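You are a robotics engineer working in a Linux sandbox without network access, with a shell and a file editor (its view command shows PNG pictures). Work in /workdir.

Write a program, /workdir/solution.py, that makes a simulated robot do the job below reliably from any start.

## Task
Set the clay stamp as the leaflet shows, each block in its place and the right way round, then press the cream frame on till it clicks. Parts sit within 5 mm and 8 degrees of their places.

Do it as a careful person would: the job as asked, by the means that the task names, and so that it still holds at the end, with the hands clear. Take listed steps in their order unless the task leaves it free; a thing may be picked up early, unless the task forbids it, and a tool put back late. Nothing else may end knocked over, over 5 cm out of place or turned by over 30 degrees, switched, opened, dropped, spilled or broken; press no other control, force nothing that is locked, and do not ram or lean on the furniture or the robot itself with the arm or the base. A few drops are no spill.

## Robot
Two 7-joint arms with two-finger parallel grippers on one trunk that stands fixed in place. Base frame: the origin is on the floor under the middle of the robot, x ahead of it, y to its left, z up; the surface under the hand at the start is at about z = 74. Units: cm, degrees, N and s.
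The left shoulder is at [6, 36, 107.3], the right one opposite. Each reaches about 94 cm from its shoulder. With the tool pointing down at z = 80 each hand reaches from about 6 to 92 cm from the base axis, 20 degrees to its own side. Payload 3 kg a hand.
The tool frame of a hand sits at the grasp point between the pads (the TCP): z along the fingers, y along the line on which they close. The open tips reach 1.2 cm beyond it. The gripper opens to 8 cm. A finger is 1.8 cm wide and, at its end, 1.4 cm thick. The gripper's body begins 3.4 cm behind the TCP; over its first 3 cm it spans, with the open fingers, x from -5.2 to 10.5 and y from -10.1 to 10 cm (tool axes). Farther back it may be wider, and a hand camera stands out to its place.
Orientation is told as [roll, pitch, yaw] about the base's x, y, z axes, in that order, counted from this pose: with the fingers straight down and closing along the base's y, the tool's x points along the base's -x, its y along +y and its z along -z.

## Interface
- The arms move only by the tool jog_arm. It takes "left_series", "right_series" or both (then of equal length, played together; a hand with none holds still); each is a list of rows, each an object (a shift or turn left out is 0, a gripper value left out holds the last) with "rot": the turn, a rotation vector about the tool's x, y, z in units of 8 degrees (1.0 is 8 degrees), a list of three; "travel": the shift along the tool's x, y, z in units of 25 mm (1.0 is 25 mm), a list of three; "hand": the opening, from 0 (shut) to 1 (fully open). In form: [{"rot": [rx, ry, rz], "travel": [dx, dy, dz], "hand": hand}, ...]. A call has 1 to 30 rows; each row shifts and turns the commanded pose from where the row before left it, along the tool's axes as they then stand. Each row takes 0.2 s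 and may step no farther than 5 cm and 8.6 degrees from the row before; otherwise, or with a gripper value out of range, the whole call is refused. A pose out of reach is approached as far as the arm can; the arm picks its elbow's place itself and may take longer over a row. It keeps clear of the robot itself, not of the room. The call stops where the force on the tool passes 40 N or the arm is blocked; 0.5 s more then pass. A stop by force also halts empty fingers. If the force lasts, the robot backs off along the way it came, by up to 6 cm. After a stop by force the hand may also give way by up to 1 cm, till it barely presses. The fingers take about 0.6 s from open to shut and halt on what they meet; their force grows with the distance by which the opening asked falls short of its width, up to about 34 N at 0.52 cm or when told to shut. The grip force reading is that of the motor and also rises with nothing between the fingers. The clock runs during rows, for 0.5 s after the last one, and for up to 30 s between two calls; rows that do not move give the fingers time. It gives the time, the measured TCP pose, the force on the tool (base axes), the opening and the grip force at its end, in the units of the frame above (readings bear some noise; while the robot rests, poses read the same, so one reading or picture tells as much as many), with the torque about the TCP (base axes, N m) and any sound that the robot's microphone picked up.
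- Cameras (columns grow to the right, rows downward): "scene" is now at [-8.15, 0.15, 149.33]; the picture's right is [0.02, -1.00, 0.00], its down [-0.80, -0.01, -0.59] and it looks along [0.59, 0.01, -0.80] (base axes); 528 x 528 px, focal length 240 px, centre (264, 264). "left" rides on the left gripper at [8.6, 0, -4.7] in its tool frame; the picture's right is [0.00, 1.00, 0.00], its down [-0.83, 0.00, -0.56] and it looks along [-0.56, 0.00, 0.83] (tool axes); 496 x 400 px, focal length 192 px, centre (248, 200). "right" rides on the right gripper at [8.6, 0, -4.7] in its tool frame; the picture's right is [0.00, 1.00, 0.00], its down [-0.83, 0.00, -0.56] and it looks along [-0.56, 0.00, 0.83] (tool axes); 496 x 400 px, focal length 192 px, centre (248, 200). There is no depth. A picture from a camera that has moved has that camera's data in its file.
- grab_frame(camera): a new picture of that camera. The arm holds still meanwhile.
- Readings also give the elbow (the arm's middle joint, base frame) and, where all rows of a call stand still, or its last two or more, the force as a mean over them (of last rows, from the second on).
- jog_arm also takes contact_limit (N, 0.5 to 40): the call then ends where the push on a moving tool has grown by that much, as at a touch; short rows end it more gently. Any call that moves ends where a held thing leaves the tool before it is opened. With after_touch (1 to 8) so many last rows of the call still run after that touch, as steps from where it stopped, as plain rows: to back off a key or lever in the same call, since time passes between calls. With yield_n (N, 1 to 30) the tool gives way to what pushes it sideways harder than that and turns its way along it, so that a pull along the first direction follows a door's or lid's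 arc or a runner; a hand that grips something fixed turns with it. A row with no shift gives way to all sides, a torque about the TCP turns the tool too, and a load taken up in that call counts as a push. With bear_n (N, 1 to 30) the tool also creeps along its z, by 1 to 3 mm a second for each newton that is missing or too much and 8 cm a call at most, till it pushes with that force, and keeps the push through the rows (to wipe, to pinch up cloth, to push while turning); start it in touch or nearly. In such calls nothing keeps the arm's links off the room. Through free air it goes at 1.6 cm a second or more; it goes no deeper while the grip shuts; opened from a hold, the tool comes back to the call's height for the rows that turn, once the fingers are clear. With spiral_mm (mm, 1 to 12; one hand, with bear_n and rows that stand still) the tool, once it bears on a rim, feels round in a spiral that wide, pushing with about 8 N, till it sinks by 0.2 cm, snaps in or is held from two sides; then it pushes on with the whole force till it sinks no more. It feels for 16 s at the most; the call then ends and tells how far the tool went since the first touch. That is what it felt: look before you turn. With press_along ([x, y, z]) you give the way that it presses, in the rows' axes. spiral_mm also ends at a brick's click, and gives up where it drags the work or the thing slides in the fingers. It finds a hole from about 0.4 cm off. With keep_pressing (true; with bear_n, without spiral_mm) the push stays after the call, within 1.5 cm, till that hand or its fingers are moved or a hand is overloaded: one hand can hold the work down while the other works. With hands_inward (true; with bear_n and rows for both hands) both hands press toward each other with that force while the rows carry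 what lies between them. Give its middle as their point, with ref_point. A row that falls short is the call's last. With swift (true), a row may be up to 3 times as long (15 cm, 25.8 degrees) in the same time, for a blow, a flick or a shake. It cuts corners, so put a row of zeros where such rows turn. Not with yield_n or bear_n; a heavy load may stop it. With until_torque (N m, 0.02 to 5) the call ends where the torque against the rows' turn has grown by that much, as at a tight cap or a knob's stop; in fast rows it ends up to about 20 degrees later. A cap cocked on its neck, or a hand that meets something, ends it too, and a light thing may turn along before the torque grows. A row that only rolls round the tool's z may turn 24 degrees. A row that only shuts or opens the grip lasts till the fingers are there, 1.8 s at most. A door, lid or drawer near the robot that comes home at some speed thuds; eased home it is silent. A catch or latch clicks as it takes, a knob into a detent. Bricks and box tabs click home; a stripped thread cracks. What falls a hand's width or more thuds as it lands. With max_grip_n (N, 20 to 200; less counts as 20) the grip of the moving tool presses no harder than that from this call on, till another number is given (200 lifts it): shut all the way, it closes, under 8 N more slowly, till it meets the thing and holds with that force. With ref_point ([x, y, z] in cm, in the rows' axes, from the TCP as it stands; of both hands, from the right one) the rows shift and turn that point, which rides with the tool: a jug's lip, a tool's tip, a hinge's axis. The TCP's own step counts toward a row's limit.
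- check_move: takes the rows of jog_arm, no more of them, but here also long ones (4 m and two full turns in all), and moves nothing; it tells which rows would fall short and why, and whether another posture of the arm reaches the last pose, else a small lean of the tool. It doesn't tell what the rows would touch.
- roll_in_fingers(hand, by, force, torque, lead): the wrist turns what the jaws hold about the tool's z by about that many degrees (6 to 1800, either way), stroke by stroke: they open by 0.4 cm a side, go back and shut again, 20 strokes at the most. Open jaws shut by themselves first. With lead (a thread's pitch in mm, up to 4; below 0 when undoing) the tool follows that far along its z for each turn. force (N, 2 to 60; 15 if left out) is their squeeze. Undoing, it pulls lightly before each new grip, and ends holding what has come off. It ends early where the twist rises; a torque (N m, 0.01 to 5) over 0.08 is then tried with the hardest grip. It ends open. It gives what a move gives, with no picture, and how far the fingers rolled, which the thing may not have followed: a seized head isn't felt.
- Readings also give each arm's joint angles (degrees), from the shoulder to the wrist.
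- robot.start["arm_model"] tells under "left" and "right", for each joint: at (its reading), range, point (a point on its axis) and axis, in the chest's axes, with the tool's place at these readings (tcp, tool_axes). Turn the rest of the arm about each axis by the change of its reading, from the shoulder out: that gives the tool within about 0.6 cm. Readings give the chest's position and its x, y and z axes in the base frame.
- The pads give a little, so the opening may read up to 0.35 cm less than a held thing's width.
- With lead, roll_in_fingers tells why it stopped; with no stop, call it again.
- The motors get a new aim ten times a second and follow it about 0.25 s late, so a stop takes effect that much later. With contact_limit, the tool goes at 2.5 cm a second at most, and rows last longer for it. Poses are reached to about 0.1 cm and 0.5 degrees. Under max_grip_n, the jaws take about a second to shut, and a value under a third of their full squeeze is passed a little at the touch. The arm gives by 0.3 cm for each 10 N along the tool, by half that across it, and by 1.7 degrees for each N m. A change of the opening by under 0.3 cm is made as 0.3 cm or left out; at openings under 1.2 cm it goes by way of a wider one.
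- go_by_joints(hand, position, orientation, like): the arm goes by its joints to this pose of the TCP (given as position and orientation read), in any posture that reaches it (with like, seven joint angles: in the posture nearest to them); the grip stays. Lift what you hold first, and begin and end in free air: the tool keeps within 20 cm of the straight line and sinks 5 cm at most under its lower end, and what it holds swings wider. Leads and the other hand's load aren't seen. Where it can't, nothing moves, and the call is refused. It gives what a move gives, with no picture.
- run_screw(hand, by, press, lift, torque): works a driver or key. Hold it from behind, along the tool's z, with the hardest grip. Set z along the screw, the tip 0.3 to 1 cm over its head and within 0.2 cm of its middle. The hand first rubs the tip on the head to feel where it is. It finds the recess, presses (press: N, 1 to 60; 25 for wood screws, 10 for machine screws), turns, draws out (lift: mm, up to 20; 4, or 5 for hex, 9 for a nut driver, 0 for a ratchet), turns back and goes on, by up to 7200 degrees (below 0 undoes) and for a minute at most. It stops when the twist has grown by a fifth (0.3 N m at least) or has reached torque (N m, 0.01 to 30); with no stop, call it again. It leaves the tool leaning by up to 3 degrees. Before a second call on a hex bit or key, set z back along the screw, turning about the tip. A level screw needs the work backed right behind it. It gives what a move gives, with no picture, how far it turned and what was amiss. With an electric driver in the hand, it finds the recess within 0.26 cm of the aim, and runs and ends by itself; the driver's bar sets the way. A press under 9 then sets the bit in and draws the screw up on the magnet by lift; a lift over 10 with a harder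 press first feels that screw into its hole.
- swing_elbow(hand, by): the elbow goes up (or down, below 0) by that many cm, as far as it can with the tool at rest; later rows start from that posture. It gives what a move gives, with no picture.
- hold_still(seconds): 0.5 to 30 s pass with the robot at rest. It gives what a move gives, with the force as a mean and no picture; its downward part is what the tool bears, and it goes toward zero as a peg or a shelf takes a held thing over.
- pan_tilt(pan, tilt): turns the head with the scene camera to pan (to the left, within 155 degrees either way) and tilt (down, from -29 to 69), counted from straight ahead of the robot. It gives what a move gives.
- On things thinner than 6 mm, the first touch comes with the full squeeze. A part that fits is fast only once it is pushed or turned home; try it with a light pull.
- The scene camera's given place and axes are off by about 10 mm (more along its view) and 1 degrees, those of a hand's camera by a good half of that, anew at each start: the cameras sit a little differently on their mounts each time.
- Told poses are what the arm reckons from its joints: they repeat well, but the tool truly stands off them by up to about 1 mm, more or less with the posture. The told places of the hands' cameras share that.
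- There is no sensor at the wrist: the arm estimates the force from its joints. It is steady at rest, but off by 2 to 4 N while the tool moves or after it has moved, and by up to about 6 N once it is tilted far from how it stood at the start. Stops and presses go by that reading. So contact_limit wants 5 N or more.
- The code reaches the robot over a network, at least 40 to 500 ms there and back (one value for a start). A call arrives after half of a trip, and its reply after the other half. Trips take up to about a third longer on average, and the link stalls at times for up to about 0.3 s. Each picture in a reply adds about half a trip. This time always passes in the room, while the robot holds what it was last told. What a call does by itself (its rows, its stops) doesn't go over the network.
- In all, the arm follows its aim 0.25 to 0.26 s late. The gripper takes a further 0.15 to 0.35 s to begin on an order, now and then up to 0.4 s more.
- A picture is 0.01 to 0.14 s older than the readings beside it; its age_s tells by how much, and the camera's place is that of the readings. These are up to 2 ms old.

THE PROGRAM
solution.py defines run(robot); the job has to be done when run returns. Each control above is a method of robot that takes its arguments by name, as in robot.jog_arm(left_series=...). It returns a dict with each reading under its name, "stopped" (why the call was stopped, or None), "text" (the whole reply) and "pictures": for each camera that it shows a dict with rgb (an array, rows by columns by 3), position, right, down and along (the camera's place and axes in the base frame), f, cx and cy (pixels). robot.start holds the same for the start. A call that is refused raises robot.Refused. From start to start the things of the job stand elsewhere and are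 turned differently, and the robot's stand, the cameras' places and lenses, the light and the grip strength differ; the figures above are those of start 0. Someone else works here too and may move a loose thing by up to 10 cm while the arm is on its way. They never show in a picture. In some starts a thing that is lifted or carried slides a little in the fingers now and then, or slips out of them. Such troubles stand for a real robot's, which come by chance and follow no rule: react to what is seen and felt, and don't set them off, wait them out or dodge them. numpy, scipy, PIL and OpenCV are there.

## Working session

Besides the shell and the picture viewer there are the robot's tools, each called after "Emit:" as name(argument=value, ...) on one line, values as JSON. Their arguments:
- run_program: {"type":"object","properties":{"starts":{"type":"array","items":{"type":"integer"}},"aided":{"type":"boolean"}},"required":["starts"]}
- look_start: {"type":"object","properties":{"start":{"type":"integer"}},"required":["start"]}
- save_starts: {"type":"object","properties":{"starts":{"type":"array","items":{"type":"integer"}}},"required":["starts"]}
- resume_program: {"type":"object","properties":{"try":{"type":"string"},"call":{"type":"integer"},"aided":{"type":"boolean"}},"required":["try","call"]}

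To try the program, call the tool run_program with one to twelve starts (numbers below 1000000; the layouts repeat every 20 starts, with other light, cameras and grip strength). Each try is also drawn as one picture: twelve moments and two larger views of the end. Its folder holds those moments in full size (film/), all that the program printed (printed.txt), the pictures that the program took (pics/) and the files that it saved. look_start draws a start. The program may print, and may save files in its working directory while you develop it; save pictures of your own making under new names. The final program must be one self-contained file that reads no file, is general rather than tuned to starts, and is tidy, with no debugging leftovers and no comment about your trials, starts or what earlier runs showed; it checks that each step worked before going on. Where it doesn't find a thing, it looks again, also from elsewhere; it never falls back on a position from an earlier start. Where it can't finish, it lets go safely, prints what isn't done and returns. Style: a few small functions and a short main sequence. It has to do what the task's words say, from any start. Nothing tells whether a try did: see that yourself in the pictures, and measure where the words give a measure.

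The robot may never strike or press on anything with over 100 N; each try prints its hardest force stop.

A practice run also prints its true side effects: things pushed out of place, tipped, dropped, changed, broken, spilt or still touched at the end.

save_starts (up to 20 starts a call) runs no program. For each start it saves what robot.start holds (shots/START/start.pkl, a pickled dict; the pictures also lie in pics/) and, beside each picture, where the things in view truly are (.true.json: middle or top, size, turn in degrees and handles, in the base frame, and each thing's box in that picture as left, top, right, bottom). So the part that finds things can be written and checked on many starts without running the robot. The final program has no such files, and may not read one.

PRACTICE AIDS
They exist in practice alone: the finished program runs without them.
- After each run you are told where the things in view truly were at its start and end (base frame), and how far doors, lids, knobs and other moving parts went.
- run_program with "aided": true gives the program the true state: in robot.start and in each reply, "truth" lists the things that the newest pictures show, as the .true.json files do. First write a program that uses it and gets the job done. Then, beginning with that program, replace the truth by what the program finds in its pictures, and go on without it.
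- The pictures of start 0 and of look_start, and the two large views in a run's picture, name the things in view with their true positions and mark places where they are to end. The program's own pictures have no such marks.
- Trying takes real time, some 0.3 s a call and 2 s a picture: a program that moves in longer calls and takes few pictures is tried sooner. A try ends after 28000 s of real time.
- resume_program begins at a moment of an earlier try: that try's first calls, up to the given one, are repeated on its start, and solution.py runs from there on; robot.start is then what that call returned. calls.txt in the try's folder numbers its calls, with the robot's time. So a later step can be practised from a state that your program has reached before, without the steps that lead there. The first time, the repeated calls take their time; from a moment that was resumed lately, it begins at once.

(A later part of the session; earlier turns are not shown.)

Emit:
run_program(starts=[61,67,72,76,64,69], aided=true)

```text
start 61: the program ran to its end; ended at 1391 s after 690 calls; force stops 0; side effects: none; picture: runs/023_start61/film.png
truly, at the start (base frame, cm): steel stamp bed middle [61.7, -4.9, 75.6], turned -126.0 degrees; star block middle [71.6, 12.3, 75.6], turned 40.0 degrees; letter block middle [68.5, -27.0, 75.6], turned -135.0 degrees; letter block middle [57.1, 14.7, 75.6], turned -123.0 degrees; letter block middle [71.6, -38.0, 75.6], turned 0.0 degrees; letter block middle [87.5, 11.8, 75.6], turned 23.0 degrees; letter block middle [63.0, -25.0, 75.6], turned -101.0 degrees; letter block middle [57.1, 8.9, 75.6], turned -87.0 degrees; letter block middle [68.6, -19.3, 75.6], turned 77.0 degrees; letter block middle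 [71.8, 28.9, 75.6], turned -117.0 degrees; star block middle [50.9, -29.9, 75.6], turned 106.0 degrees; keeper frame middle [77.5, -8.8, 75.8], turned -95.0 degrees; frame rest middle [77.5, -8.8, 74.6], turned -95.0 degrees
truly, at the end (base frame, cm): steel stamp bed middle [61.8, -4.9, 75.6], turned -126.0 degrees; star block middle [57.0, -11.5, 76.8], turned -126.0 degrees; letter block middle [58.0, -10.1, 76.8], turned -126.0 degrees; letter block middle [59.1, -8.7, 76.8], turned -126.0 degrees; letter block middle [60.1, -7.2, 76.8], turned -126.0 degrees; letter block middle [61.2, -5.7, 76.8], turned -126.0 degrees; letter block middle [62.3, -4.2, 76.8], turned -126.0 degrees; letter block middle [63.4, -2.6, 76.8], turned -126.0 degrees; letter block middle [64.5, -1.2, 76.8], turned -126.0 degrees; letter block middle [65.5, 0.2, 76.8], turned 54.0 degrees; star block middle [66.5, 1.7, 76.8], turned 54.0 degrees; keeper frame middle [61.8, -4.9, 76.7], turned -126.0 degrees; frame rest middle [77.5, -8.8, 74.6], turned -95.0 degrees; stamp leaflet middle [96.7, -17.4, 87.3], turned -101.0 degrees
  ~~~~^^^^^^^^^^^^^^^^^^^^
  File "solution.py", line 1189, in note
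    raise RuntimeError("stuck")
RuntimeError: stuck

start 67: the program ran to its end; ended at 590 s after 283 calls; force stops 0; side effects: none; picture: runs/023_start67/film.png
truly, at the start (base frame, cm): steel stamp bed middle [60.4, -3.5, 75.6], turned -168.0 degrees; star block middle [73.0, 20.3, 75.6], turned 141.0 degrees; letter block middle [66.8, -40.8, 75.6], turned -33.0 degrees; letter block middle [72.5, 6.9, 75.6], turned 161.0 degrees; letter block middle [67.9, -29.8, 75.6], turned 59.0 degrees; letter block middle [79.5, 29.2, 75.6], turned 88.0 degrees; letter block middle [58.9, -20.3, 75.6], turned -118.0 degrees; letter block middle [64.2, 10.7, 75.6], turned -5.0 degrees; letter block middle [73.0, -15.2, 75.6], turned -151.0 degrees; letter block middle [55.4, 24.9, 75.6], turned -150.0 degrees; star block middle [47.8, -20.4, 75.6], turned -15.0 degrees; keeper frame middle [79.8, 4.6, 75.8], turned -97.0 degrees
truly, at the end (base frame, cm): steel stamp bed middle [60.4, -3.5, 75.6], turned -168.0 degrees; star block middle [52.5, -5.2, 76.8], turned -168.0 degrees; letter block middle [54.3, -4.8, 76.8], turned -167.0 degrees; letter block middle [56.0, -4.4, 76.8], turned -168.0 degrees; letter block middle [57.7, -4.1, 76.8], turned -168.0 degrees; letter block middle [59.5, -3.7, 76.8], turned -168.0 degrees; letter block middle [61.3, -3.3, 76.8], turned -168.0 degrees; letter block middle [63.1, -2.9, 76.8], turned 13.0 degrees; letter block middle [64.8, -2.5, 76.8], turned -167.0 degrees; letter block middle [66.6, -2.1, 76.8], turned -167.0 degrees; star block middle [68.3, -1.7, 76.8], turned 13.0 degrees; keeper frame middle [60.4, -3.5, 76.7], turned -168.0 degrees

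start 72: the program ran to its end; ended at 503 s after 283 calls; force stops 0; side effects: none; picture: runs/023_start72/film.png
truly, at the start (base frame, cm): steel stamp bed middle [61.4, -10.2, 75.6], turned 12.0 degrees; star block middle [81.4, 12.8, 75.6], turned -80.0 degrees; letter block middle [58.3, -37.2, 75.6], turned -127.0 degrees; letter block middle [55.3, 9.5, 75.6], turned 49.0 degrees; letter block middle [71.8, -25.1, 75.6], turned 63.0 degrees; letter block middle [74.8, 11.9, 75.6], turned -65.0 degrees; letter block middle [65.8, -20.2, 75.6], turned -76.0 degrees; letter block middle [69.1, 3.7, 75.6], turned -21.0 degrees; letter block middle [72.8, -30.9, 75.6], turned -44.0 degrees; letter block middle [66.9, 18.8, 75.6], turned -41.0 degrees; star block middle [64.3, -35.8, 75.6], turned -140.0 degrees; keeper frame middle [82.6, -6.7, 75.8], turned -91.0 degrees; frame rest middle [82.6, -6.7, 74.6], turned -91.0 degrees
truly, at the end (base frame, cm): steel stamp bed middle [61.4, -10.2, 75.6], turned 12.0 degrees; star block middle [69.4, -8.5, 76.8], turned 12.0 degrees; letter block middle [67.7, -8.9, 76.8], turned 12.0 degrees; letter block middle [66.0, -9.2, 76.8], turned 12.0 degrees; letter block middle [64.2, -9.6, 76.8], turned 12.0 degrees; letter block middle [62.5, -9.9, 76.8], turned 12.0 degrees; letter block middle [60.4, -10.5, 76.8], turned 12.0 degrees; letter block middle [58.6, -10.8, 76.8], turned 12.0 degrees; letter block middle [56.9, -11.2, 76.8], turned 12.0 degrees; letter block middle [55.2, -11.5, 76.8], turned 12.0 degrees; star block middle [53.5, -11.9, 76.8], turned -168.0 degrees; keeper frame middle [61.5, -6.2, 76.1], turned 12.0 degrees; frame rest middle [82.6, -6.7, 74.6], turned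 -91.0 degrees
  ~~~~^^^^^^^^^^^^^^^^^^^^
  File "solution.py", line 1189, in note
    raise RuntimeError("stuck")
RuntimeError: stuck

start 76: the program ran to its end; ended at 498 s after 276 calls; force stops 0; side effects: none; picture: runs/023_start76/film.png
truly, at the start (base frame, cm): steel stamp bed middle [55.8, -4.8, 75.6], turned 161.0 degrees; star block middle [68.1, 15.5, 75.6], turned -154.0 degrees; letter block middle [42.1, -35.4, 75.6], turned 163.0 degrees; letter block middle [66.6, 5.4, 75.6], turned 60.0 degrees; letter block middle [81.1, -30.3, 75.6], turned 143.0 degrees; letter block middle [62.7, 19.7, 75.6], turned 65.0 degrees; letter block middle [59.2, -20.1, 75.6], turned -117.0 degrees; letter block middle [61.6, 9.4, 75.6], turned 23.0 degrees; letter block middle [75.4, -28.5, 75.6], turned 141.0 degrees; letter block middle [56.5, 24.2, 75.6], turned 21.0 degrees; star block middle [47.6, -22.3, 75.6], turned -78.0 degrees; keeper frame middle [73.0, -6.0, 75.8], turned -90.0 degrees; frame rest middle [73.0, -6.0, 74.6], turned -90.0 degrees
truly, at the end (base frame, cm): steel stamp bed middle [55.8, -4.8, 75.6], turned 161.0 degrees; star block middle [48.1, -2.2, 76.8], turned 162.0 degrees; letter block middle [49.8, -2.7, 76.8], turned 162.0 degrees; letter block middle [51.5, -3.3, 76.8], turned 162.0 degrees; letter block middle [53.1, -3.8, 76.8], turned 161.0 degrees; letter block middle [54.8, -4.5, 76.8], turned 161.0 degrees; letter block middle [56.8, -5.1, 76.8], turned 162.0 degrees; letter block middle [58.6, -5.7, 76.8], turned -18.0 degrees; letter block middle [60.2, -6.3, 76.8], turned 162.0 degrees; letter block middle [61.9, -6.8, 76.8], turned -18.0 degrees; star block middle [63.6, -7.3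, 76.8], turned -19.0 degrees; keeper frame middle [56.7, -1.1, 76.2], turned 161.0 degrees; frame rest middle [73.0, -6.0, 74.6], turned -90.0 degrees; stamp leaflet middle [89.9, 6.9, 87.3], turned -96.0 degrees
  ~~~~^^^^^^^^^^^^^^^^^^^^
  File "solution.py", line 1189, in note
    raise RuntimeError("stuck")
RuntimeError: stuck

start 64: the program ran to its end; ended at 500 s after 277 calls; force stops 0; side effects: none; picture: runs/023_start64/film.png
truly, at the start (base frame, cm): steel stamp bed middle [40.1, 12.2, 75.6], turned -154.0 degrees; star block middle [63.3, 31.9, 75.6], turned 131.0 degrees; letter block middle [53.3, -9.7, 75.6], turned -147.0 degrees; letter block middle [44.9, 32.6, 75.6], turned 99.0 degrees; letter block middle [75.2, -10.1, 75.6], turned -55.0 degrees; letter block middle [53.4, 36.7, 75.6], turned -55.0 degrees; letter block middle [73.3, 2.2, 75.6], turned -132.0 degrees; letter block middle [52.2, 25.5, 75.6], turned -176.0 degrees; letter block middle [63.0, -15.7, 75.6], turned 162.0 degrees; letter block middle [47.9, 37.4, 75.6], turned 136.0 degrees; star block middle [67.9, -21.2, 75.6], turned 87.0 degrees; keeper frame middle [67.0, 15.8, 75.8], turned -92.0 degrees; frame rest middle [67.0, 15.8, 74.6], turned -92.0 degrees
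truly, at the end (base frame, cm): steel stamp bed middle [40.1, 12.2, 75.6], turned -154.0 degrees; star block middle [47.5, 15.7, 76.8], turned -154.0 degrees; letter block middle [34.4, 9.4, 76.8], turned -154.0 degrees; letter block middle [36.0, 10.2, 76.8], turned -154.0 degrees; letter block middle [37.6, 11.0, 76.8], turned -154.0 degrees; letter block middle [39.2, 11.7, 76.8], turned -154.0 degrees; letter block middle [41.1, 12.6, 76.8], turned -154.0 degrees; letter block middle [42.7, 13.4, 76.8], turned -154.0 degrees; letter block middle [44.3, 14.2, 76.8], turned -154.0 degrees; letter block middle [45.9, 15.0, 76.8], turned 26.0 degrees; star block middle [32.8, 8.7, 76.8], turned -154.0 degrees; keeper frame middle [40.1, 12.2, 76.7], turned -154.0 degrees; spacer tube middle [56.5, -70.8, 81.5], turned -90.0 degrees; spacer tube middle [66.5, -70.8, 81.5], turned -90.0 degrees

start 69: the program ran to its end; ended at 644 s after 311 calls; force stops 0; side effects: none; picture: runs/023_start69/film.png
truly, at the start (base frame, cm): steel stamp bed middle [59.0, 0.8, 75.6], turned 105.0 degrees; star block middle [67.2, 18.6, 75.6], turned -177.0 degrees; letter block middle [47.2, -28.0, 75.6], turned 97.0 degrees; letter block middle [53.2, 25.8, 75.6], turned -37.0 degrees; letter block middle [70.6, -28.1, 75.6], turned -116.0 degrees; letter block middle [55.9, 35.8, 75.6], turned -69.0 degrees; letter block middle [47.9, -5.6, 75.6], turned 42.0 degrees; letter block middle [58.5, 19.4, 75.6], turned -178.0 degrees; letter block middle [67.9, -17.6, 75.6], turned 45.0 degrees; letter block middle [72.5, 42.4, 75.6], turned 17.0 degrees; star block middle [59.8, -22.4, 75.6], turned 162.0 degrees; keeper frame middle [71.9, 0.0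, 75.8], turned -92.0 degrees; small clay petal middle [67.8, 67.8, 77.5], turned -90.0 degrees
truly, at the end (base frame, cm): steel stamp bed middle [59.0, 0.8, 75.6], turned 105.0 degrees; star block middle [57.0, 8.6, 76.8], turned 104.0 degrees; letter block middle [57.5, 6.9, 76.8], turned 104.0 degrees; letter block middle [57.9, 5.2, 76.8], turned 104.0 degrees; letter block middle [58.3, 3.5, 76.8], turned 104.0 degrees; letter block middle [58.8, 1.8, 76.8], turned 104.0 degrees; letter block middle [59.2, 0.0, 76.8], turned 105.0 degrees; letter block middle [59.7, -2.0, 76.8], turned 105.0 degrees; letter block middle [60.1, -3.7, 76.8], turned 105.0 degrees; letter block middle [60.6, -5.4, 76.8], turned -75.0 degrees; star block middle [61.1, -7.1, 76.8], turned -75.0 degrees; keeper frame middle [64.4, 2.1, 74.6], turned -75.0 degrees; frame rest middle [72.6, 0.2, 74.6], turned -86.0 degrees; stamp leaflet middle [95.2, -6.5, 87.3], turned -84.0 degrees
  ~~~~^^^^^^^^^^^^^^^^^^^^
  File "solution.py", line 1189, in note
    raise RuntimeError("stuck")
RuntimeError: stuck
```

```bash
cd /workdir && ls && wc -l see.py act.py job.py && cat job.py
```

```text
act.py
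ba.py
build.py
cal.pkl
cal0.pkl
cal2.pkl
cal3.py
data.py
data2.py
devdrop.py
devtail.py
devviews.py
dims.py
ed.py
job.py
lg.sh
lg2.sh
lib0.py
lib1.py
m2.py
meas.py
mkviews.py
pics
rec.py
runs
see.py
shots
solution.py
start0
t1.py
t10.py
t11.py
t12.py
t13.py
t2.py
t3.py
t4.py
t5.py
t6.py
t7.py
t8.py
t9.py
tmp
u1.py
u2.py
u3.py
u4.py
u5.py
u6.py
v1.py
v10.py
v11.py
v12.py
v2.py
v3.py
v4.py
v5.py
v6.py
v7.py
v8.py
v9.py
vis.py
w1.py
w2.py
w3.py
w4.py
w5.py
w6.py
w7.py
w8.py
w9.py
x1.py
x10.py
x11.py
x12.py
x2.py
x3.py
x4.py
x5.py
x6.py
x7.py
x8.py
x9.py
y1.py
y2.py
z1.py
z10.py
z11.py
z12.py
z13.py
z14.py
z2.py
z3.py
z4.py
z5.py
z6.py
z7.py
z8.py
z9.py
  426 see.py
  429 act.py
  255 job.py
 1110 total
from act import *  # dev


# ---------------------------------------------------------------- handling the parts

HOVER = 6.2
ATTEMPTS = 12


def sight(scene, arm, thing):
    """Looks at a thing from above and takes its exact pose, even if it has been moved."""
    view = arm.look()
    if thing is scene.frame:
        thing.place, share = home_in(FRAME, thing.place, view, 1, FRAME_LEVELS, FRAME_SLACK)
        note("sight frame", parts(thing.place), share)  # dev
        if share < 0.45:
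            raise Trouble("the frame is not where it was")
        return
    scene.mask(view)
    spots = [thing.middle(), *(spot for spot, _ in patches(view, thing.name) if 1 < norm(spot - thing.middle()) < 13)]
    sightings = [find_block(view, thing.name, spot, UPRIGHT) for spot in spots]
    if max(likeness for _, likeness in sightings) < 0.7:
        sightings += [find_block(view, thing.name, spot, TIPPED) for spot in spots]
    place, likeness = max(sightings, key=lambda t: t[1] - apart(t[0], thing.place)[0] / 60)
    note("sight", thing.name, *[f"{l:.2f}@{p[:3, 3].round(1)} up {p[2, 2]:.1f} {heading(p):.0f}" for p, l in sorted(sightings, key=lambda t: -t[1])[:2]])  # dev
    if likeness < 0.32:
        raise Awkward(f"the {thing.name} block does not stand where it was")
    thing.place = place


def grasp(arm, thing, grip, place):
    """Comes down on a thing, shuts the fingers and lifts it."""
    T = place @ grip.tool
    arm.move(raised(T, HOVER - 2), opening=grip.opening)
    arm.move(T, step=0.5, contact_limit=9)
    if apart(arm.aim, T)[0] < 0.4 and abs(arm.fingers(0) + 0.1 - grip.width) < grip.play:
        arm.load, arm.grip, arm.width = thing, grip.tool, arm.read("opening")
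    else:
        arm.fingers(grip.opening)
    arm.move(raised(T, HOVER), step=2)
    if arm.load is None:
        raise Awkward(f"the fingers missed the {thing.name}")


def take(scene, thing, grips, goal):
    """Picks a thing up. Gives the arm and the pose that the thing can be brought to."""
    seen_by = None
    for looks in range(6):
        arm, grip, place, to = plan(scene, thing, grips, goal)
        hover = raised(place @ grip.tool, HOVER)
        note("plan", thing.name, arm.name, parts(grip.tool @ DOWN), "direct" if to is goal else parts(to))  # dev
        there = arm is seen_by and np.all(np.less(apart(arm.aim, hover), (2, 25)))
        if not there:
            scene.travel(arm, hover, grip.opening)
        if there or (arm is seen_by and looks > 2):
            grasp(arm, thing, grip, place)
            return arm, to
        sight(scene, arm, thing)
        seen_by = arm
    raise Awkward(f"no steady view of the {thing.name}")


def take_roughly(scene, block):
    """Picks a block up however it lies, going by its colour from right above. Gives the arm and a roomy spot."""
    for _ in range(2):
        over = [shift(*block.middle()[:2], TABLE + 12, yaw=yaw) @ shift(x=8) @ DOWN for yaw in range(0, 360, 45)]
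        view = scene.reach(over, 8).look()
        near = [blot for level in (0.5, 0.3) for blot in scene.blots(view, block.name, level) if norm(blot[0] - block.middle()) < 4]
        note("blots", block.name, *[f"{s:.2f}@{p[:2].round(1)}" for p, s in near])  # dev
        if not near and not scene.crowds(block.middle()):
            raise Trouble(f"the {block.name} block is not where it was")
        spot, _ = max(near, key=lambda t: t[1], default=(block.middle(), 0))
        block.place = shift(*spot[:2], TABLE, yaw=heading(scene.bed if scene.crowds(spot) else block.place))
    spots = scene.dice.choice(list(free_spots(scene, block)), 30)
    goal = max(spots, key=lambda T: clearance([T[:3, 3]], scene.solids(block)))
    arm, grip, place, to = plan(scene, block, list(rough_grips()), goal)
    note("plan rough", block.name, arm.name, parts(grip.tool @ DOWN), parts(inv(scene.bed) @ place)[:2], parts(to))  # dev
    scene.travel(arm, raised(place @ grip.tool, HOVER), grip.opening)
    grasp(arm, block, grip, place)
    arm.grip = raised(grip.tool, 0.1 - apply(grip.tool, grip.fingers)[:, 2].min())
    return arm, to


def check_hold(arm):
    """Looks at what the hand holds and notes how it sits in the fingers."""
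    if abs(arm.read("opening") - arm.width) > 0.3:
        raise Trouble(f"the {arm.load.name} left the fingers")
    view = arm.look()
    place = view.tool @ inv(arm.grip)
    if arm.load.name == "frame":
        place, match = fit(FRAME, place, [view], (1, .1, .3, .5, 2, .3), (10, 6, 4, 3, 2))
        place = place if match > 0.4 else None
    else:
        place, match = held_block(view, place), 1
    if place is None:
        raise Trouble(f"the {arm.load.name} has shifted in the fingers")
    note("hold", arm.load.name, parts(arm.grip @ inv(view.tool) @ place), match)  # dev
    arm.grip = inv(place) @ view.tool
    return view


def release(arm):
    arm.load = None
    arm.fingers(arm.width + 1)
    arm.move(raised(arm.aim, HOVER), step=2)


def set_down(scene, arm, spot):
    scene.travel(arm, raised(spot @ arm.grip, HOVER))
    arm.move(raised(spot @ arm.grip, 0.05), step=0.3, contact_limit=7)
    place = arm.aim @ inv(arm.grip)
    arm.load.place = shift(*place[:2, 3], TABLE, yaw=heading(place))
    release(arm)


def fetch(scene, thing, grips, goal):
    """Gets a thing into a hand that can bring it to the goal, by way of a better spot if need be."""
    for _ in range(6):
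        try:
            arm, to = take(scene, thing, grips, goal)
        except Awkward:
            note("AWKWARD", __import__("sys").exc_info()[1])  # dev
            if thing is scene.frame:
                raise
            arm, to = take_roughly(scene, thing)
        if to is goal:
            return arm
        set_down(scene, arm, to)
    raise Trouble(f"found no grip to place the {thing.name} with")


def line_up(scene, arm, seat):
    """Takes the bed's pose and the load's from one picture: from over the row for the frame, else from beside it."""
    T = seat @ arm.grip
    if arm.load is scene.frame:
        scene.travel(arm, raised(scene.bed @ T, 4.6))
        scene.refit_row(check_hold(arm))
    else:
        toward_camera, side = np.sign(T[0, 0]), np.sign(apply(inv(scene.bed), arm.shoulder)[1])
        scene.travel(arm, scene.bed @ shift(toward_camera * max(3 - toward_camera * T[0, 3], 0), 7 * side, 4.8) @ T)
        view = check_hold(arm)
        view.cover(view.tool @ inv(arm.grip), BLOCK_BOX)
        scene.refit_bed(view)


def lower_in(scene, arm, seat, short):
    """Lowers the load till it is at most this much short of a pose on the bed, feeling to the sides if it meets the rim."""
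    for _ in range(3):
        line_up(scene, arm, seat)
        for aside in (0, 0.12, -0.12, 0.24, -0.24):
            goal = scene.bed @ shift(y=aside) @ seat @ arm.grip
            arm.move(raised(goal, short + 0.9 if aside else 4.8), step=3)
            arm.move(goal, step=0.3, contact_limit=8)
            note("lowered", aside, parts(inv(scene.bed @ seat) @ arm.tool() @ inv(arm.grip)))  # dev
            height = arm.aim[2, 3] - goal[2, 3]
            if height < short:
                return
            if height > short + 0.6:
                break
        arm.look()  # dev
        arm.move(raised(arm.aim, 4.8 - height), step=2)
    raise Trouble(f"the {arm.load.name} did not go in")


def set_block(scene, k):
    """Lowers a block into the channel a little short of its place, then slides it up to its neighbour."""
    outward = 1 if k > 4 else -1
    ahead = 0 if k - outward in scene.filled else outward
    block = next((block for block in scene.blocks if block.name == WORD[k]), None)
    if block is None:
        raise Trouble(f"the {WORD[k]} block was not found")
    entry = SLOTS[k] @ shift(x=-0.55 * ahead, z=0.15)
    arm = fetch(scene, block, list(block_grips(ahead)), scene.bed @ entry)
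    lower_in(scene, arm, entry, 0.3)
    for push in (5, 7, 9):
        short = -ahead * parts(inv(scene.bed @ SLOTS[k]) @ arm.aim @ inv(arm.grip))[0]
        if short > 0.25:
            arm.move(pose((short + 0.4) * ahead * scene.bed[:3, 0]) @ arm.aim, step=0.11, contact_limit=push)
            note("slid", k, parts(inv(scene.bed @ SLOTS[k]) @ arm.tool() @ inv(arm.grip)))  # dev
    release(arm)
    scene.blocks.remove(block)
    scene.filled.add(k)


def press(arm):
    arm.move(raised(arm.aim, -3.2), step=0.11, contact_limit=32)
    note("press", arm.clicked, arm.tool()[2, 3])  # dev


def set_frame(scene):
    """Lowers the frame over the blocks on to the pins and presses it down."""
    arm = fetch(scene, scene.frame, list(frame_grips()), scene.bed @ SEAT)
    lower_in(scene, arm, SEAT, 1.1)
    press(arm)
    release(arm)


def press_home(scene):
    """Presses on the frame's rails with the fingertips, at one place after another, until it has clicked."""
    for along in (0, 5, -5, 0):
        if not any(arm.clicked for arm in scene.arms):
            over = [shift(along, z=10, yaw=yaw) @ shift(pitch=pitch) @ DOWN for yaw in (0, 180) for pitch in (0, 12, -12)]
            arm = scene.reach([scene.bed @ T for T in over], 3.1)
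            hover = inv(scene.bed) @ arm.aim
            scene.refit_row(arm.look())
            arm.move(scene.bed @ hover, scene.bed @ raised(hover, -4.3), step=1.5)
            press(arm)
            arm.move(scene.bed @ hover, step=2)
    if not any(arm.clicked for arm in scene.arms):
        raise Trouble("the frame has not clicked")


def let_go(scene):
    """Raises the hands and puts down what they hold."""
    for arm in scene.arms:
        if arm.aim[2, 3] < TABLE + 8:
            arm.move(raised(arm.aim, TABLE + 8.5 - arm.aim[2, 3]), step=2)
        if arm.load and arm.read("opening") > 0.5:
            spot = next(T for T in free_spots(scene, arm.load) if arm.strain(T @ arm.grip) < np.inf)
            set_down(scene, arm, spot)
        arm.load = None


def set_stamp(scene):
    scene.survey()
    for block in scene.blocks:
        if scene.crowds(block.middle()):
            set_down(scene, *take_roughly(scene, block))
    for k in ORDER:
        if k not in scene.filled:
            set_block(scene, k)
    if not scene.frame_on_bed():
        scene.read_row()
    if len(scene.filled) < 10:
        raise Trouble("the row is not right")
    if apart(scene.frame.place, scene.bed @ SEAT)[0] > 1.2:
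        set_frame(scene)
    press_home(scene)


def run(robot):
    scene = Scene(robot)
    for _ in range(ATTEMPTS):
        try:
            let_go(scene)
            set_stamp(scene)
            break
        except (Trouble, robot.Refused) as trouble:
            print(trouble)
            note("TROUBLE", trouble)  # dev
            [arm.look() for arm in scene.arms if apart(arm.aim, arm.home)[0] > 3 and arm.mounts is not None]  # dev
    with contextlib.suppress(Trouble, robot.Refused):
        let_go(scene)
        for arm in scene.arms:
            scene.park(arm)
```

```bash
cd /workdir && cat act.py
```

```text
from see import *  # dev
def note(*a, **k): pass  # dev


# ---------------------------------------------------------------- the arms

DOWN = np.diag([-1.0, 1, -1, 1])
HAND = np.vstack([grid((-2.2, 2.2), np.linspace(-10.1, 10.1, 15), [-3.4]), grid((-5.2, 9), (-1.7, 0, 1.7), [-4.6]),
                  box(.1, 1.6, -7, -6, x=10.5), box(3, 10.3, -10, -6)])
FINGER = np.vstack([grid((-.93, 0, .93), (0, .7, 1.4), (1.2, 0)), grid((-1, 0, 1), (1.6, 2.6), [-2])])


class Trouble(Exception):
    """A step did not work out."""


class Awkward(Trouble):
    """A thing can't be taken properly as it lies."""


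def raised(T, by):
    return shift(z=by) @ T


def heading(T):
    return np.degrees(np.arctan2(-T[0, 1], T[1, 1]))


def lean(T):
    return np.degrees(np.arccos(min(abs(T[2, 2]), 1)))


def outline(corners):
    """Points all over the middle plane of a box."""
    return grid(*(np.linspace(a, b, int(b - a) + 2) for a, b in zip(corners[0, :2], corners[-1, :2])), [corners[-1, 2] / 2])


def wrap(angle):
    return (angle + 180) % 360 - 180


def apart(A, B):
    """The distance and the angle between two poses."""
    return norm(A[:3, 3] - B[:3, 3]), np.degrees(Rotation.from_matrix(A[:3, :3].T @ B[:3, :3]).magnitude())


def clearance(points, solids):
    """How far the points stay outside all these solids."""
    return min((np.maximum(corners.min(0) - local, local - corners.max(0)).max(1).min()
                for place, boxes in solids for local in [apply(inv(place), points)] for corners in boxes), default=np.inf)


class Arm:
    def __init__(self, robot, name, side):
        self.robot, self.name, self.side, self.reading = robot, name, side, robot.start
        self.shoulder = np.array([6, 36 * side, 107.3])
        self.home, self.other_home = (shift(40, 42 * s, 100) @ DOWN for s in (side, -side))
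        self.aim, self.mounts, self.load, self.clicked = self.tool(), None, None, False

    def read(self, key):
        return self.reading[f"{self.name}_{key}"]

    def tool(self):
        return pose(self.read("position"), self.read("orientation")) @ DOWN

    def twist(self, T):
        """How far the last joint stands from the middle of its range."""
        x, y, _ = T[:3, 3] - self.shoulder
        return wrap(heading(T) - np.degrees(np.arctan2(y, x)) + 45 * self.side)

    def strain(self, T, utmost=False):
        """A cost for holding the tool at this pose; infinite if it is out of easy reach, or of the utmost one."""
        wrist = apply(T, (0, 0, -20.7)) - self.shoulder
        along = wrist @ T[:3, 2]
        stretch, twist = np.hypot(along, np.sqrt(wrist @ wrist - along ** 2) - 8.8), abs(self.twist(T))
        if stretch > (71.7 if utmost else 70.3) or twist > 157 or norm((T - self.other_home)[:2, 3]) < 22:
            return np.inf
        return max(stretch - 64, 0) / 4 + max(stretch - 70.3, 0) * 8 + max(twist - 120, 0) / 40

    def way(self, goals, step=4.5):
        """Poses from the present aim through the goals, turning the way round that the wrist allows."""
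        poses = [self.aim]
        for goal in goals:
            start = poses[-1]
            turn = self.twist(goal) - self.twist(start)
            turn += wrap(heading(goal) - heading(start) - turn)
            rest = Rotation.from_matrix((shift(yaw=turn) @ start)[:3, :3].T @ goal[:3, :3]).as_rotvec()
            count = int(max(apart(start, goal)[0] / step, (abs(turn) + np.degrees(norm(rest))) / 8)) + 1
            for t in np.arange(1, count + 1) / count:
                T = shift(yaw=turn * t) @ start
                T[:3, :3] = T[:3, :3] @ Rotation.from_rotvec(rest * t).as_matrix()
                T[:3, 3] = start[:3, 3] + t * (goal[:3, 3] - start[:3, 3])
                poses.append(T)
        return poses

    def jog(self, rows, **how):
        self.reading = self.robot.jog_arm(**{f"{self.name}_series": rows}, **how)
        self.clicked |= any(sound in str(self.reading.get("heard")) for sound in ("snap", "click"))
        return not self.reading["stopped"]

    def move(self, *goals, step=4.5, opening=None, **how):
        """Moves through the goals. Tells whether it got there; only a guarded move may end short."""
        poses = self.way(goals, step)
        rows = [{"travel": (d[:3, 3] / 2.5).tolist(),
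                 "rot": (Rotation.from_matrix(d[:3, :3]).as_rotvec(degrees=True) / 8).tolist()}
                for d in (inv(a) @ b for a, b in zip(poses, poses[1:]))]
        if opening:
            rows[0]["hand"] = opening / 8
        arrived = all(self.jog(rows[i:i + 30], **how) for i in range(0, len(rows), 30))
        distance, angle = apart(self.tool(), poses[-1])
        note("move", self.name, parts(poses[-1] @ DOWN), "err", parts(inv(poses[-1]) @ self.tool()), "F", self.read("force"), self.read("opening"), self.read("joint angles"), self.reading["stopped"], self.reading.get("heard"))  # dev
        arrived = arrived and distance < 1 and angle < 4
        self.aim = poses[-1] if arrived else self.tool()
        if not arrived and not how:
            raise (Trouble if self.load else Awkward)(self.reading["stopped"] or "the hand fell short of its aim")
        return arrived

    def straighten(self):
        """Goes home by the joints, to the posture with the elbow up and the wrist untwisted."""
        x, y, z, *turn = parts(self.home @ DOWN).tolist()
        self.move(raised(self.aim, max(z - 5 - self.aim[2, 3], 0)), contact_limit=20)
        self.reading = self.robot.go_by_joints(hand=self.name, position=[x, y, z], orientation=turn,
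                                               like=[-10 * self.side, -31, 0, 160, 0, 51, -10 * self.side])
        self.aim = self.tool()
        note("straighten", self.read("joint angles"), parts(inv(self.home) @ self.tool()))  # dev

    def fingers(self, opening):
        self.jog([{"hand": opening / 8}])
        note("fingers", self.read("opening"), self.read("grip_force"), self.read("force"), self.reading["stopped"], self.reading.get("heard"))  # dev
        return self.read("opening")

    def picture(self):
        return self.robot.grab_frame(camera=self.name)["pictures"][self.name]

    def look(self):
        view = View(self.picture(), self.mounts, self.read("opening"))
        note("look", self.name, "tool-aim", parts(inv(self.aim) @ view.tool), "tool-reading", parts(inv(self.tool()) @ view.tool), view=view)  # dev
        self.aim = view.tool
        return view


# ---------------------------------------------------------------- what is known of the table

WORD = ["star", "O", "V", "I", "T", "A", "E", "R", "C", "star"]
ORDER = [9, 8, 7, 6, 5, 0, 1, 2, 3, 4]
SLOTS = [shift(x=np.sign(k - 4.5) * (8.18 - 1.78 * min(k, 9 - k)) if k != 4 else -.89, z=1.2) for k in range(10)]
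SEAT = shift(z=2.1)
BLOCK_BOX, BED_BOX, FRAME_BOX = box(.89, 1.5, 0, 3.15), box(11.6, 3, 0, 2), box(11.6, 2.5, 0, 1.2)
UPRIGHT = [np.eye(4)]
TIPPED = [shift(z=.89, pitch=90) @ shift(z=-1.5), shift(z=1.37, roll=98.5) @ shift(z=-1.5)]
ON_EDGE = [shift(z=.3, roll=roll, pitch=pitch) for roll, pitch in ((0, 15), (0, -15), (15, 0), (-15, 0))]
LOOKOUTS = [(42, 12, 101, 12), (50, 22, 103, 25), (66, 20, 102, 10), (58, 12, 98, -10)]


class Thing:
    """A loose part: its name, its pose and the box round it."""

    def __init__(self, name, place):
        self.name, self.place, self.box = name, place, FRAME_BOX if name == "frame" else BLOCK_BOX

    def middle(self):
        return apply(self.place, self.box.mean(0))


class Scene:
    def __init__(self, robot):
        self.arms = [Arm(robot, "left", 1), Arm(robot, "right", -1)]
        self.leaflet = self.bed = self.frame = self.rest = None
        self.blocks, self.filled = [], set()
        self.dice = np.random.default_rng(0)

    def backdrop(self):
        return [(self.leaflet @ shift(roll=-25.1), [box(21, 4, 0, 29.3, y=4)])] if self.leaflet is not None else []

    def stamp(self):
        return [(self.bed, [BED_BOX]), *((self.bed @ SLOTS[k], [BLOCK_BOX]) for k in self.filled)]

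    def solids(self, but):
        return self.backdrop() + self.stamp() + [(t.place, [t.box]) for t in (self.frame, *self.blocks) if t is not but]

    def travel(self, arm, goal, opening=None):
        """Takes a hand to a pose in free air, round the leaflet and with the other hand out of the way."""
        for other in self.arms:
            if other is not arm and goal is not arm.home and apart(other.aim, other.home)[0] > 2:
                self.park(other)
        if abs(arm.read("joint angles")[2]) > 35 and arm.load is None and goal is not arm.home:
            self.park(arm)
        bulk = HAND if arm.load is None else np.vstack([HAND, apply(inv(arm.grip), arm.load.box)])
        goals = [goal]
        if min(clearance(apply(T, bulk), self.backdrop()) for T in arm.way(goals, 2)) < 0.2:
            goals = [shift(x=min(58 - T[0, 3], 0)) @ T for T in (arm.aim, goal)] + goals
        arm.move(*goals, step=3 if arm.load else 4.5, opening=opening)

    def park(self, arm):
        with contextlib.suppress(Awkward):
            self.travel(arm, arm.home, 8)
        if abs(arm.read("joint angles")[2]) > 20 or apart(arm.aim, arm.home)[0] > 1:
            arm.straighten()

    def reach(self, poses, opening):
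        """Takes a hand to whichever of these poses is easiest. Gives its arm."""
        cost, arm, T = min(((arm.strain(T) + lean(T) / 8 + apart(arm.aim, T)[0] / 100, arm, T)
                            for arm in self.arms for T in poses if clearance(apply(T, HAND), self.backdrop()) > 0.5),
                           key=lambda t: t[0], default=[np.inf] * 3)
        if cost == np.inf:
            raise Trouble("no hand can reach there")
        self.travel(arm, T, opening)
        return arm

    def look_at_bed(self, back, reach):
        """Takes the bed's pose anew from a view across it, with the hand this far back from its middle."""
        view = self.reach([self.bed @ shift(z=10, yaw=turn) @ shift(x=0.15 * tilt - back, pitch=tilt) @ DOWN
                           for turn in (90, -90) for tilt in (0, -20)], 8).look()
        self.refit_bed(view, reach)
        return view

    def frame_on_bed(self):
        rim = apply(self.frame.place, outline(FRAME_BOX))
        return len(self.filled) == 10 and clearance(rim, [(self.bed, [box(11.6, 3, 0, 9)])]) < 0.5

    def crowds(self, spot):
        """Whether a block with its middle here lies on or against the bed or the frame."""
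        return clearance([spot], [(self.bed, [BED_BOX]), (self.frame.place, [FRAME_BOX])]) < 2

    def mask(self, view):
        """Blanks out what could be mistaken for a block on the table."""
        view.cover(self.leaflet, SHEET)
        for place, (corners,) in self.stamp():
            view.cover(place, corners)

    def blots(self, view, name, level=0.5):
        """The solid patches of a block's colour in a close view, whatever it lies on, and their strengths."""
        view.cover(self.leaflet, SHEET)
        for k in self.filled & {0, 9}:
            view.cover(self.bed @ SLOTS[k], BLOCK_BOX)
        return patches(view, name, level, 0.8)

    def clutter(self, view):
        """The spot in the free part of the channel where a sharp edge crosses its floor, if any: something lies there."""
        free = [x for x in np.arange(-8.5, 8.5, .2) if all(abs(x - SLOTS[k][0, 3]) > 1.5 for k in self.filled)]
        floor = apply(self.bed, grid(free or [0], [0], [1.2]))
        edges = floor[1:][norm(np.diff(sample(view.tone, view.pixels(floor)), axis=0), axis=1) > 0.3]
        return [edges.mean(0)] if len(edges) else []

    def survey(self):
        """Looks over the whole table and finds everything afresh."""
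        views = []
        for arm in self.arms:
            pictures, tools = [], []
            for x, y, z, pitch in LOOKOUTS + self.dice.uniform(-2, 2, (len(LOOKOUTS), 4)):
                self.travel(arm, shift(x, y * arm.side, z, pitch=pitch) @ DOWN, 8)
                pictures.append(arm.picture())
                tools.append(arm.tool())
            if arm.mounts is None:
                mounts, share = calibrate(pictures, tools)
                note("mount", *[parts(inv(CAMERA) @ m) for m in mounts], share, **{arm.name + "_mount": mounts})  # dev
                if share < 0.5:
                    raise Trouble(f"the {arm.name} camera does not show its fingers clearly")
                arm.mounts = mounts
            views += [View(picture, arm.mounts, 8) for picture in pictures]
        self.leaflet, share = find_leaflet(views)
        note("leaflet", parts(self.leaflet), share)  # dev
        for view in views:
            view.cover(self.leaflet, SHEET)
        bed, frame = find_long_parts(views)
        self.frame = Thing("frame", fit(FRAME, frame, views, FRAME_SLACK)[0])
        note("frame", parts(self.frame.place))  # dev
        self.rest = self.frame.place if self.rest is None else self.rest
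        if not self.frame_on_bed():
            self.find_blocks(views, self.find_row(fit(BED, bed, views, FLAT_SLACK)[0]))

    def find_row(self, bed):
        """Reads the row where it was, if it is well begun and still there, else in the bed near this pose."""
        with contextlib.suppress(Trouble):
            if len(self.filled) > 3:
                return self.read_row()
        self.bed = bed
        self.bed = stripe_side(self.look_at_bed(4, 3), self.bed)
        note("bed", parts(self.bed))  # dev
        return self.read_row()

    def find_blocks(self, views, close_view):
        """Finds the blocks that are still to be set, in views of the table and a close one of the bed."""
        self.blocks, wanted = [], [WORD[k] for k in ORDER if k not in self.filled]
        for view in views:
            self.mask(view)
        for name in dict.fromkeys(wanted):
            votes = [(shift(*spot[:2], TABLE), strength - (0.55 if name == "star" else 0.3))
                     for spot, strength in self.blots(close_view, name) if clearance([spot], self.stamp()) < 2]
            votes += [(shift(*spot[:2], TABLE), 0.15) for spot in self.clutter(close_view)]
            for rests, reach, chance in ((UPRIGHT, 91.5, 0.3), (UPRIGHT + TIPPED, 100, 0.5)):
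                sightings = [find_block(view, name, spot, rests)
                             for view in views for spot, _ in patches(view, name) if norm(spot[:2]) < reach]
                votes += [(place, likeness - chance) for place, likeness in sightings]
                if len(elect(votes, 0.5)) >= wanted.count(name):
                    break
            self.blocks += [Thing(name, place) for place in elect(votes, 0.1)[:wanted.count(name)]]
        note("blocks", *[x for b in self.blocks for x in (b.name, parts(b.place)[[0, 1, 2, 5]])])  # dev

    def read_row(self):
        """Checks which places in the bed hold their block, the right way round and with no gap. Gives the view."""
        view, known, filled = self.look_at_bed(-5, 0.6), self.filled | {-1, 10}, set()
        for k, name in enumerate(WORD):
            (match, x, y), (flipped, *_) = (read_sign(view, self.bed @ SLOTS[k] @ shift(yaw=yaw), name, 0.35) for yaw in (0, 180))
            if (k in known or {k - 1, k + 1} <= known) and match > max(0.5, flipped - 0.05) and abs(x) < 0.48:
                filled.add(k)
            if match > .45 or k in known: note("row", name, match, flipped, x, y, k in filled)  # dev
        if len(self.filled - filled) > 3:
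            raise Trouble("the row is not where it was")
        self.filled = filled
        return view

    def refit_bed(self, view, reach=0.6):
        """Takes the bed's pose anew: first across it, then along it within this reach."""
        bed = self.bed
        for starts in (grid([0], (-.5, 0, .5)), grid(np.arange(-reach, reach + .1, .2), [0])):
            bed, share = max((fit(BED, bed @ shift(*start), [view], FLAT_SLACK, solids=self.stamp()[1:])
                              for start in starts), key=lambda t: t[1])
        note("refit bed", parts(inv(self.bed) @ bed), share)  # dev
        if share < 0.38:
            raise Trouble("the bed is not where it was")
        self.bed = bed

    def refit_row(self, view):
        """Takes the bed's pose anew from the signs of the full row, seen lengthwise through the frame's window."""
        signs = [(slot[0, 3], *read_sign(view, self.bed @ slot, name, 0.6)) for name, slot in zip(WORD, SLOTS) if name != "E"]
        note("signs", np.array(signs)[:, 1:].T.round(2).tolist())  # dev
        along, _, dx, dy = np.reshape([sign for sign in signs if sign[1] > 0.6], (-1, 4)).T
        if len(along) < 4:
            raise Trouble("the row is not where it was")
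        slope, across = siegelslopes(dy, along)
        nearest = np.argsort(abs(along - apply(inv(self.bed), view.camera[:3, 3])[0]))[:4]
        note("refit by signs", dx[nearest].mean(), across, np.degrees(slope))  # dev
        self.bed = self.bed @ shift(dx[nearest].mean(), across, yaw=np.degrees(slope))


def elect(votes, least):
    """Merges weighted sightings that lie close together. Gives the poses with at least this support, the best first."""
    found = []
    for place, _ in sorted(votes, key=lambda t: -t[1]):
        if all(apart(place, other)[0] > 3.5 for _, other in found):
            found.append((sum(max(weight, 0) for other, weight in votes if apart(place, other)[0] < 2), place))
    note("locate", *[f"{s:.2f}@{parts(p)[:3].round()}" for s, p in found if s > 0])  # dev
    return [place for support, place in sorted(found, key=lambda t: -t[0]) if support > least]


# ---------------------------------------------------------------- choosing a grip

class Grip:
    """A way to hold a thing: the tool's pose on it, the width held and the opening to come down with."""

    def __init__(self, at, yaw, pitch, width, final, cost=0, play=0.3):
        self.tool, self.final, self.cost = pose(at, (0, pitch, yaw)) @ DOWN, final, cost
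        self.width, self.play, self.opening = width, play, width + 2 * play + (1.4 if width > 4 else 0.6)
        self.fingers = np.vstack([(FINGER + (0, gap / 2, 0)) * (1, side, 1) for gap in (self.opening, width) for side in (-1, 1)])


def tips(pitch):
    """How far under the TCP the fingers reach when the tool leans."""
    return 1.2 * np.cos(np.radians(pitch)) + 0.93 * abs(np.sin(np.radians(pitch)))


def block_grips(ahead):
    """Grips on a block that is to be slid this way along its x; the fingers stay behind its leading face."""
    for yaw, pitch in itertools.product((0, 90, 180, 270), (0, 15, -15, 30, -30, 42, -42)):
        across_y = yaw % 180 == 0
        yield Grip((-ahead * across_y * (0.2 + 0.012 * abs(pitch)), 0, 1.1 + tips(pitch)), yaw, pitch,
                   2.4 if across_y else 1.78, across_y and abs(pitch) < 20)
    for yaw, pitch in itertools.product((0, 90, 180, 270), (48, -48)):
        yield Grip(apply(shift(z=1.9, pitch=pitch, yaw=yaw), (0, 0, 1)), yaw, pitch, 1.78 if yaw % 180 else 2.4, False)
    for yaw, back in itertools.product(range(0, 360, 15), (0.5, 0.9, 1.3)):
        yield Grip(apply(shift(yaw=yaw), (back, 0, 2.9)), yaw, 48, 2.5, False, 6 * back + abs(wrap(4 * yaw)) / 20, play=1)


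def rough_grips():
    """Wide grips on a block that may lie any way up; the lower and the nearer to its middle, the better."""
    for yaw, pitch, off, height in grid(range(0, 360, 45), (0, 25, -25), (0, .4, -.4, .8, -.8), (.35, 1.55, 2.4, 2.8, 4.75)):
        yield Grip(apply(shift(yaw=yaw), (off, 0, height + tips(pitch))), yaw, pitch, 3, True,
                   2 * (height + abs(off)) + yaw % 90 / 20 + (yaw % 180 == 90) * 1.5, play=1.5)


def frame_grips():
    for yaw, along, pitch in itertools.product((0, 180), (1.5, 4, -2), (0, 12, -12, 25, -25)):
        for y, width in ((0, 5), (1.89, 1.22), (-1.89, 1.22)):
            yield Grip((along if yaw else -along, y, 0.15 + tips(pitch)), yaw, pitch, width, y == 0 and pitch > -20,
                       abs(along - 1.5) / 2)
    for yaw, end, pitch in itertools.product((90, 270), (10.38, -10.38), (0, 12, -12)):
        yield Grip((end, 0, 0.15 + tips(pitch)), yaw, pitch, 2.45, False, 6)


def grip_cost(arm, grip, place, solids):
    """The cost of holding a thing so at this pose; infinite if the hand can't be there."""
    T = place @ grip.tool
    cost = arm.strain(T, not grip.final) + lean(T) / 8 + grip.cost
    if cost < np.inf:
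        hand, fingers = apply(T, HAND), apply(T, grip.fingers)
        room = min(clearance(hand, solids) - 0.4, hand[:, 2].min() - TABLE - 0.4, clearance(fingers, solids) + 0.05)
        cost = cost + 0.2 / (room + 0.1) if room > 0 and fingers[:, 2].min() > TABLE else np.inf
    return cost + apart(arm.aim, T)[0] / 200 + abs(arm.twist(T) - arm.twist(arm.aim)) / 600


def free_spots(scene, thing):
    """Poses on the bare table, within easy reach, at which a thing can be set down; the nearest first."""
    solids, yaw, rim = scene.solids(thing) + [(scene.rest, [box(10, 4, -1, 1)])], heading(thing.place), outline(thing.box)
    spots = [shift(x, y, TABLE, yaw=yaw + turn) for x, y, turn in grid(range(46, 72, 4), range(-40, 41, 4), range(0, 360, 45))]
    spots.sort(key=lambda T: np.dot(apart(T, thing.place), (1, 0.1)))
    return (T for T in spots if clearance(apply(T, rim), solids) > 3.5)


def plan(scene, thing, grips, goal):
    """The arm, the grip and the thing's pose for the next move, and where to: the goal or else a better spot."""
    solids, holds = scene.solids(thing), list(itertools.product(scene.arms, grips))
    halves = [shift(yaw=yaw) for yaw in ((0, 180) if thing.name in ("frame", "star", "O", "I") else (0,))]
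    picks = [(grip_cost(arm, grip, thing.place @ half, solids), arm, grip, half) for arm, grip in holds for half in halves]
    picks = sorted((pick for pick in picks if pick[0] < np.inf), key=lambda t: t[0])
    puts = {(arm, grip): grip_cost(arm, grip, goal, scene.backdrop()) for arm, grip in holds if grip.final}
    cost, arm, grip, half = min(((cost + puts.get((arm, grip), np.inf), arm, grip, half) for cost, arm, grip, half in picks),
                                key=lambda t: t[0], default=[np.inf] * 4)
    if cost < np.inf:
        return arm, grip, thing.place @ half, goal
    easiest = sorted((hold for hold in puts if puts[hold] < np.inf), key=puts.get)[:4]
    handy = (spot for spot in free_spots(scene, thing)
             if any(arm.strain(spot @ half @ grip.tool) < 0.6 for arm, grip in easiest for half in halves))
    spots = list(itertools.islice(handy, 150))
    tilts = UPRIGHT + (ON_EDGE if thing is not scene.frame else [])
    for tilt, (_, arm, grip, half), spot in itertools.product(tilts, picks, spots):
        if grip_cost(arm, grip, spot @ tilt @ half, solids) < np.inf:
            return arm, grip, thing.place @ half, spot @ tilt @ half
    raise Awkward(f"no hand can take the {thing.name}")
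```

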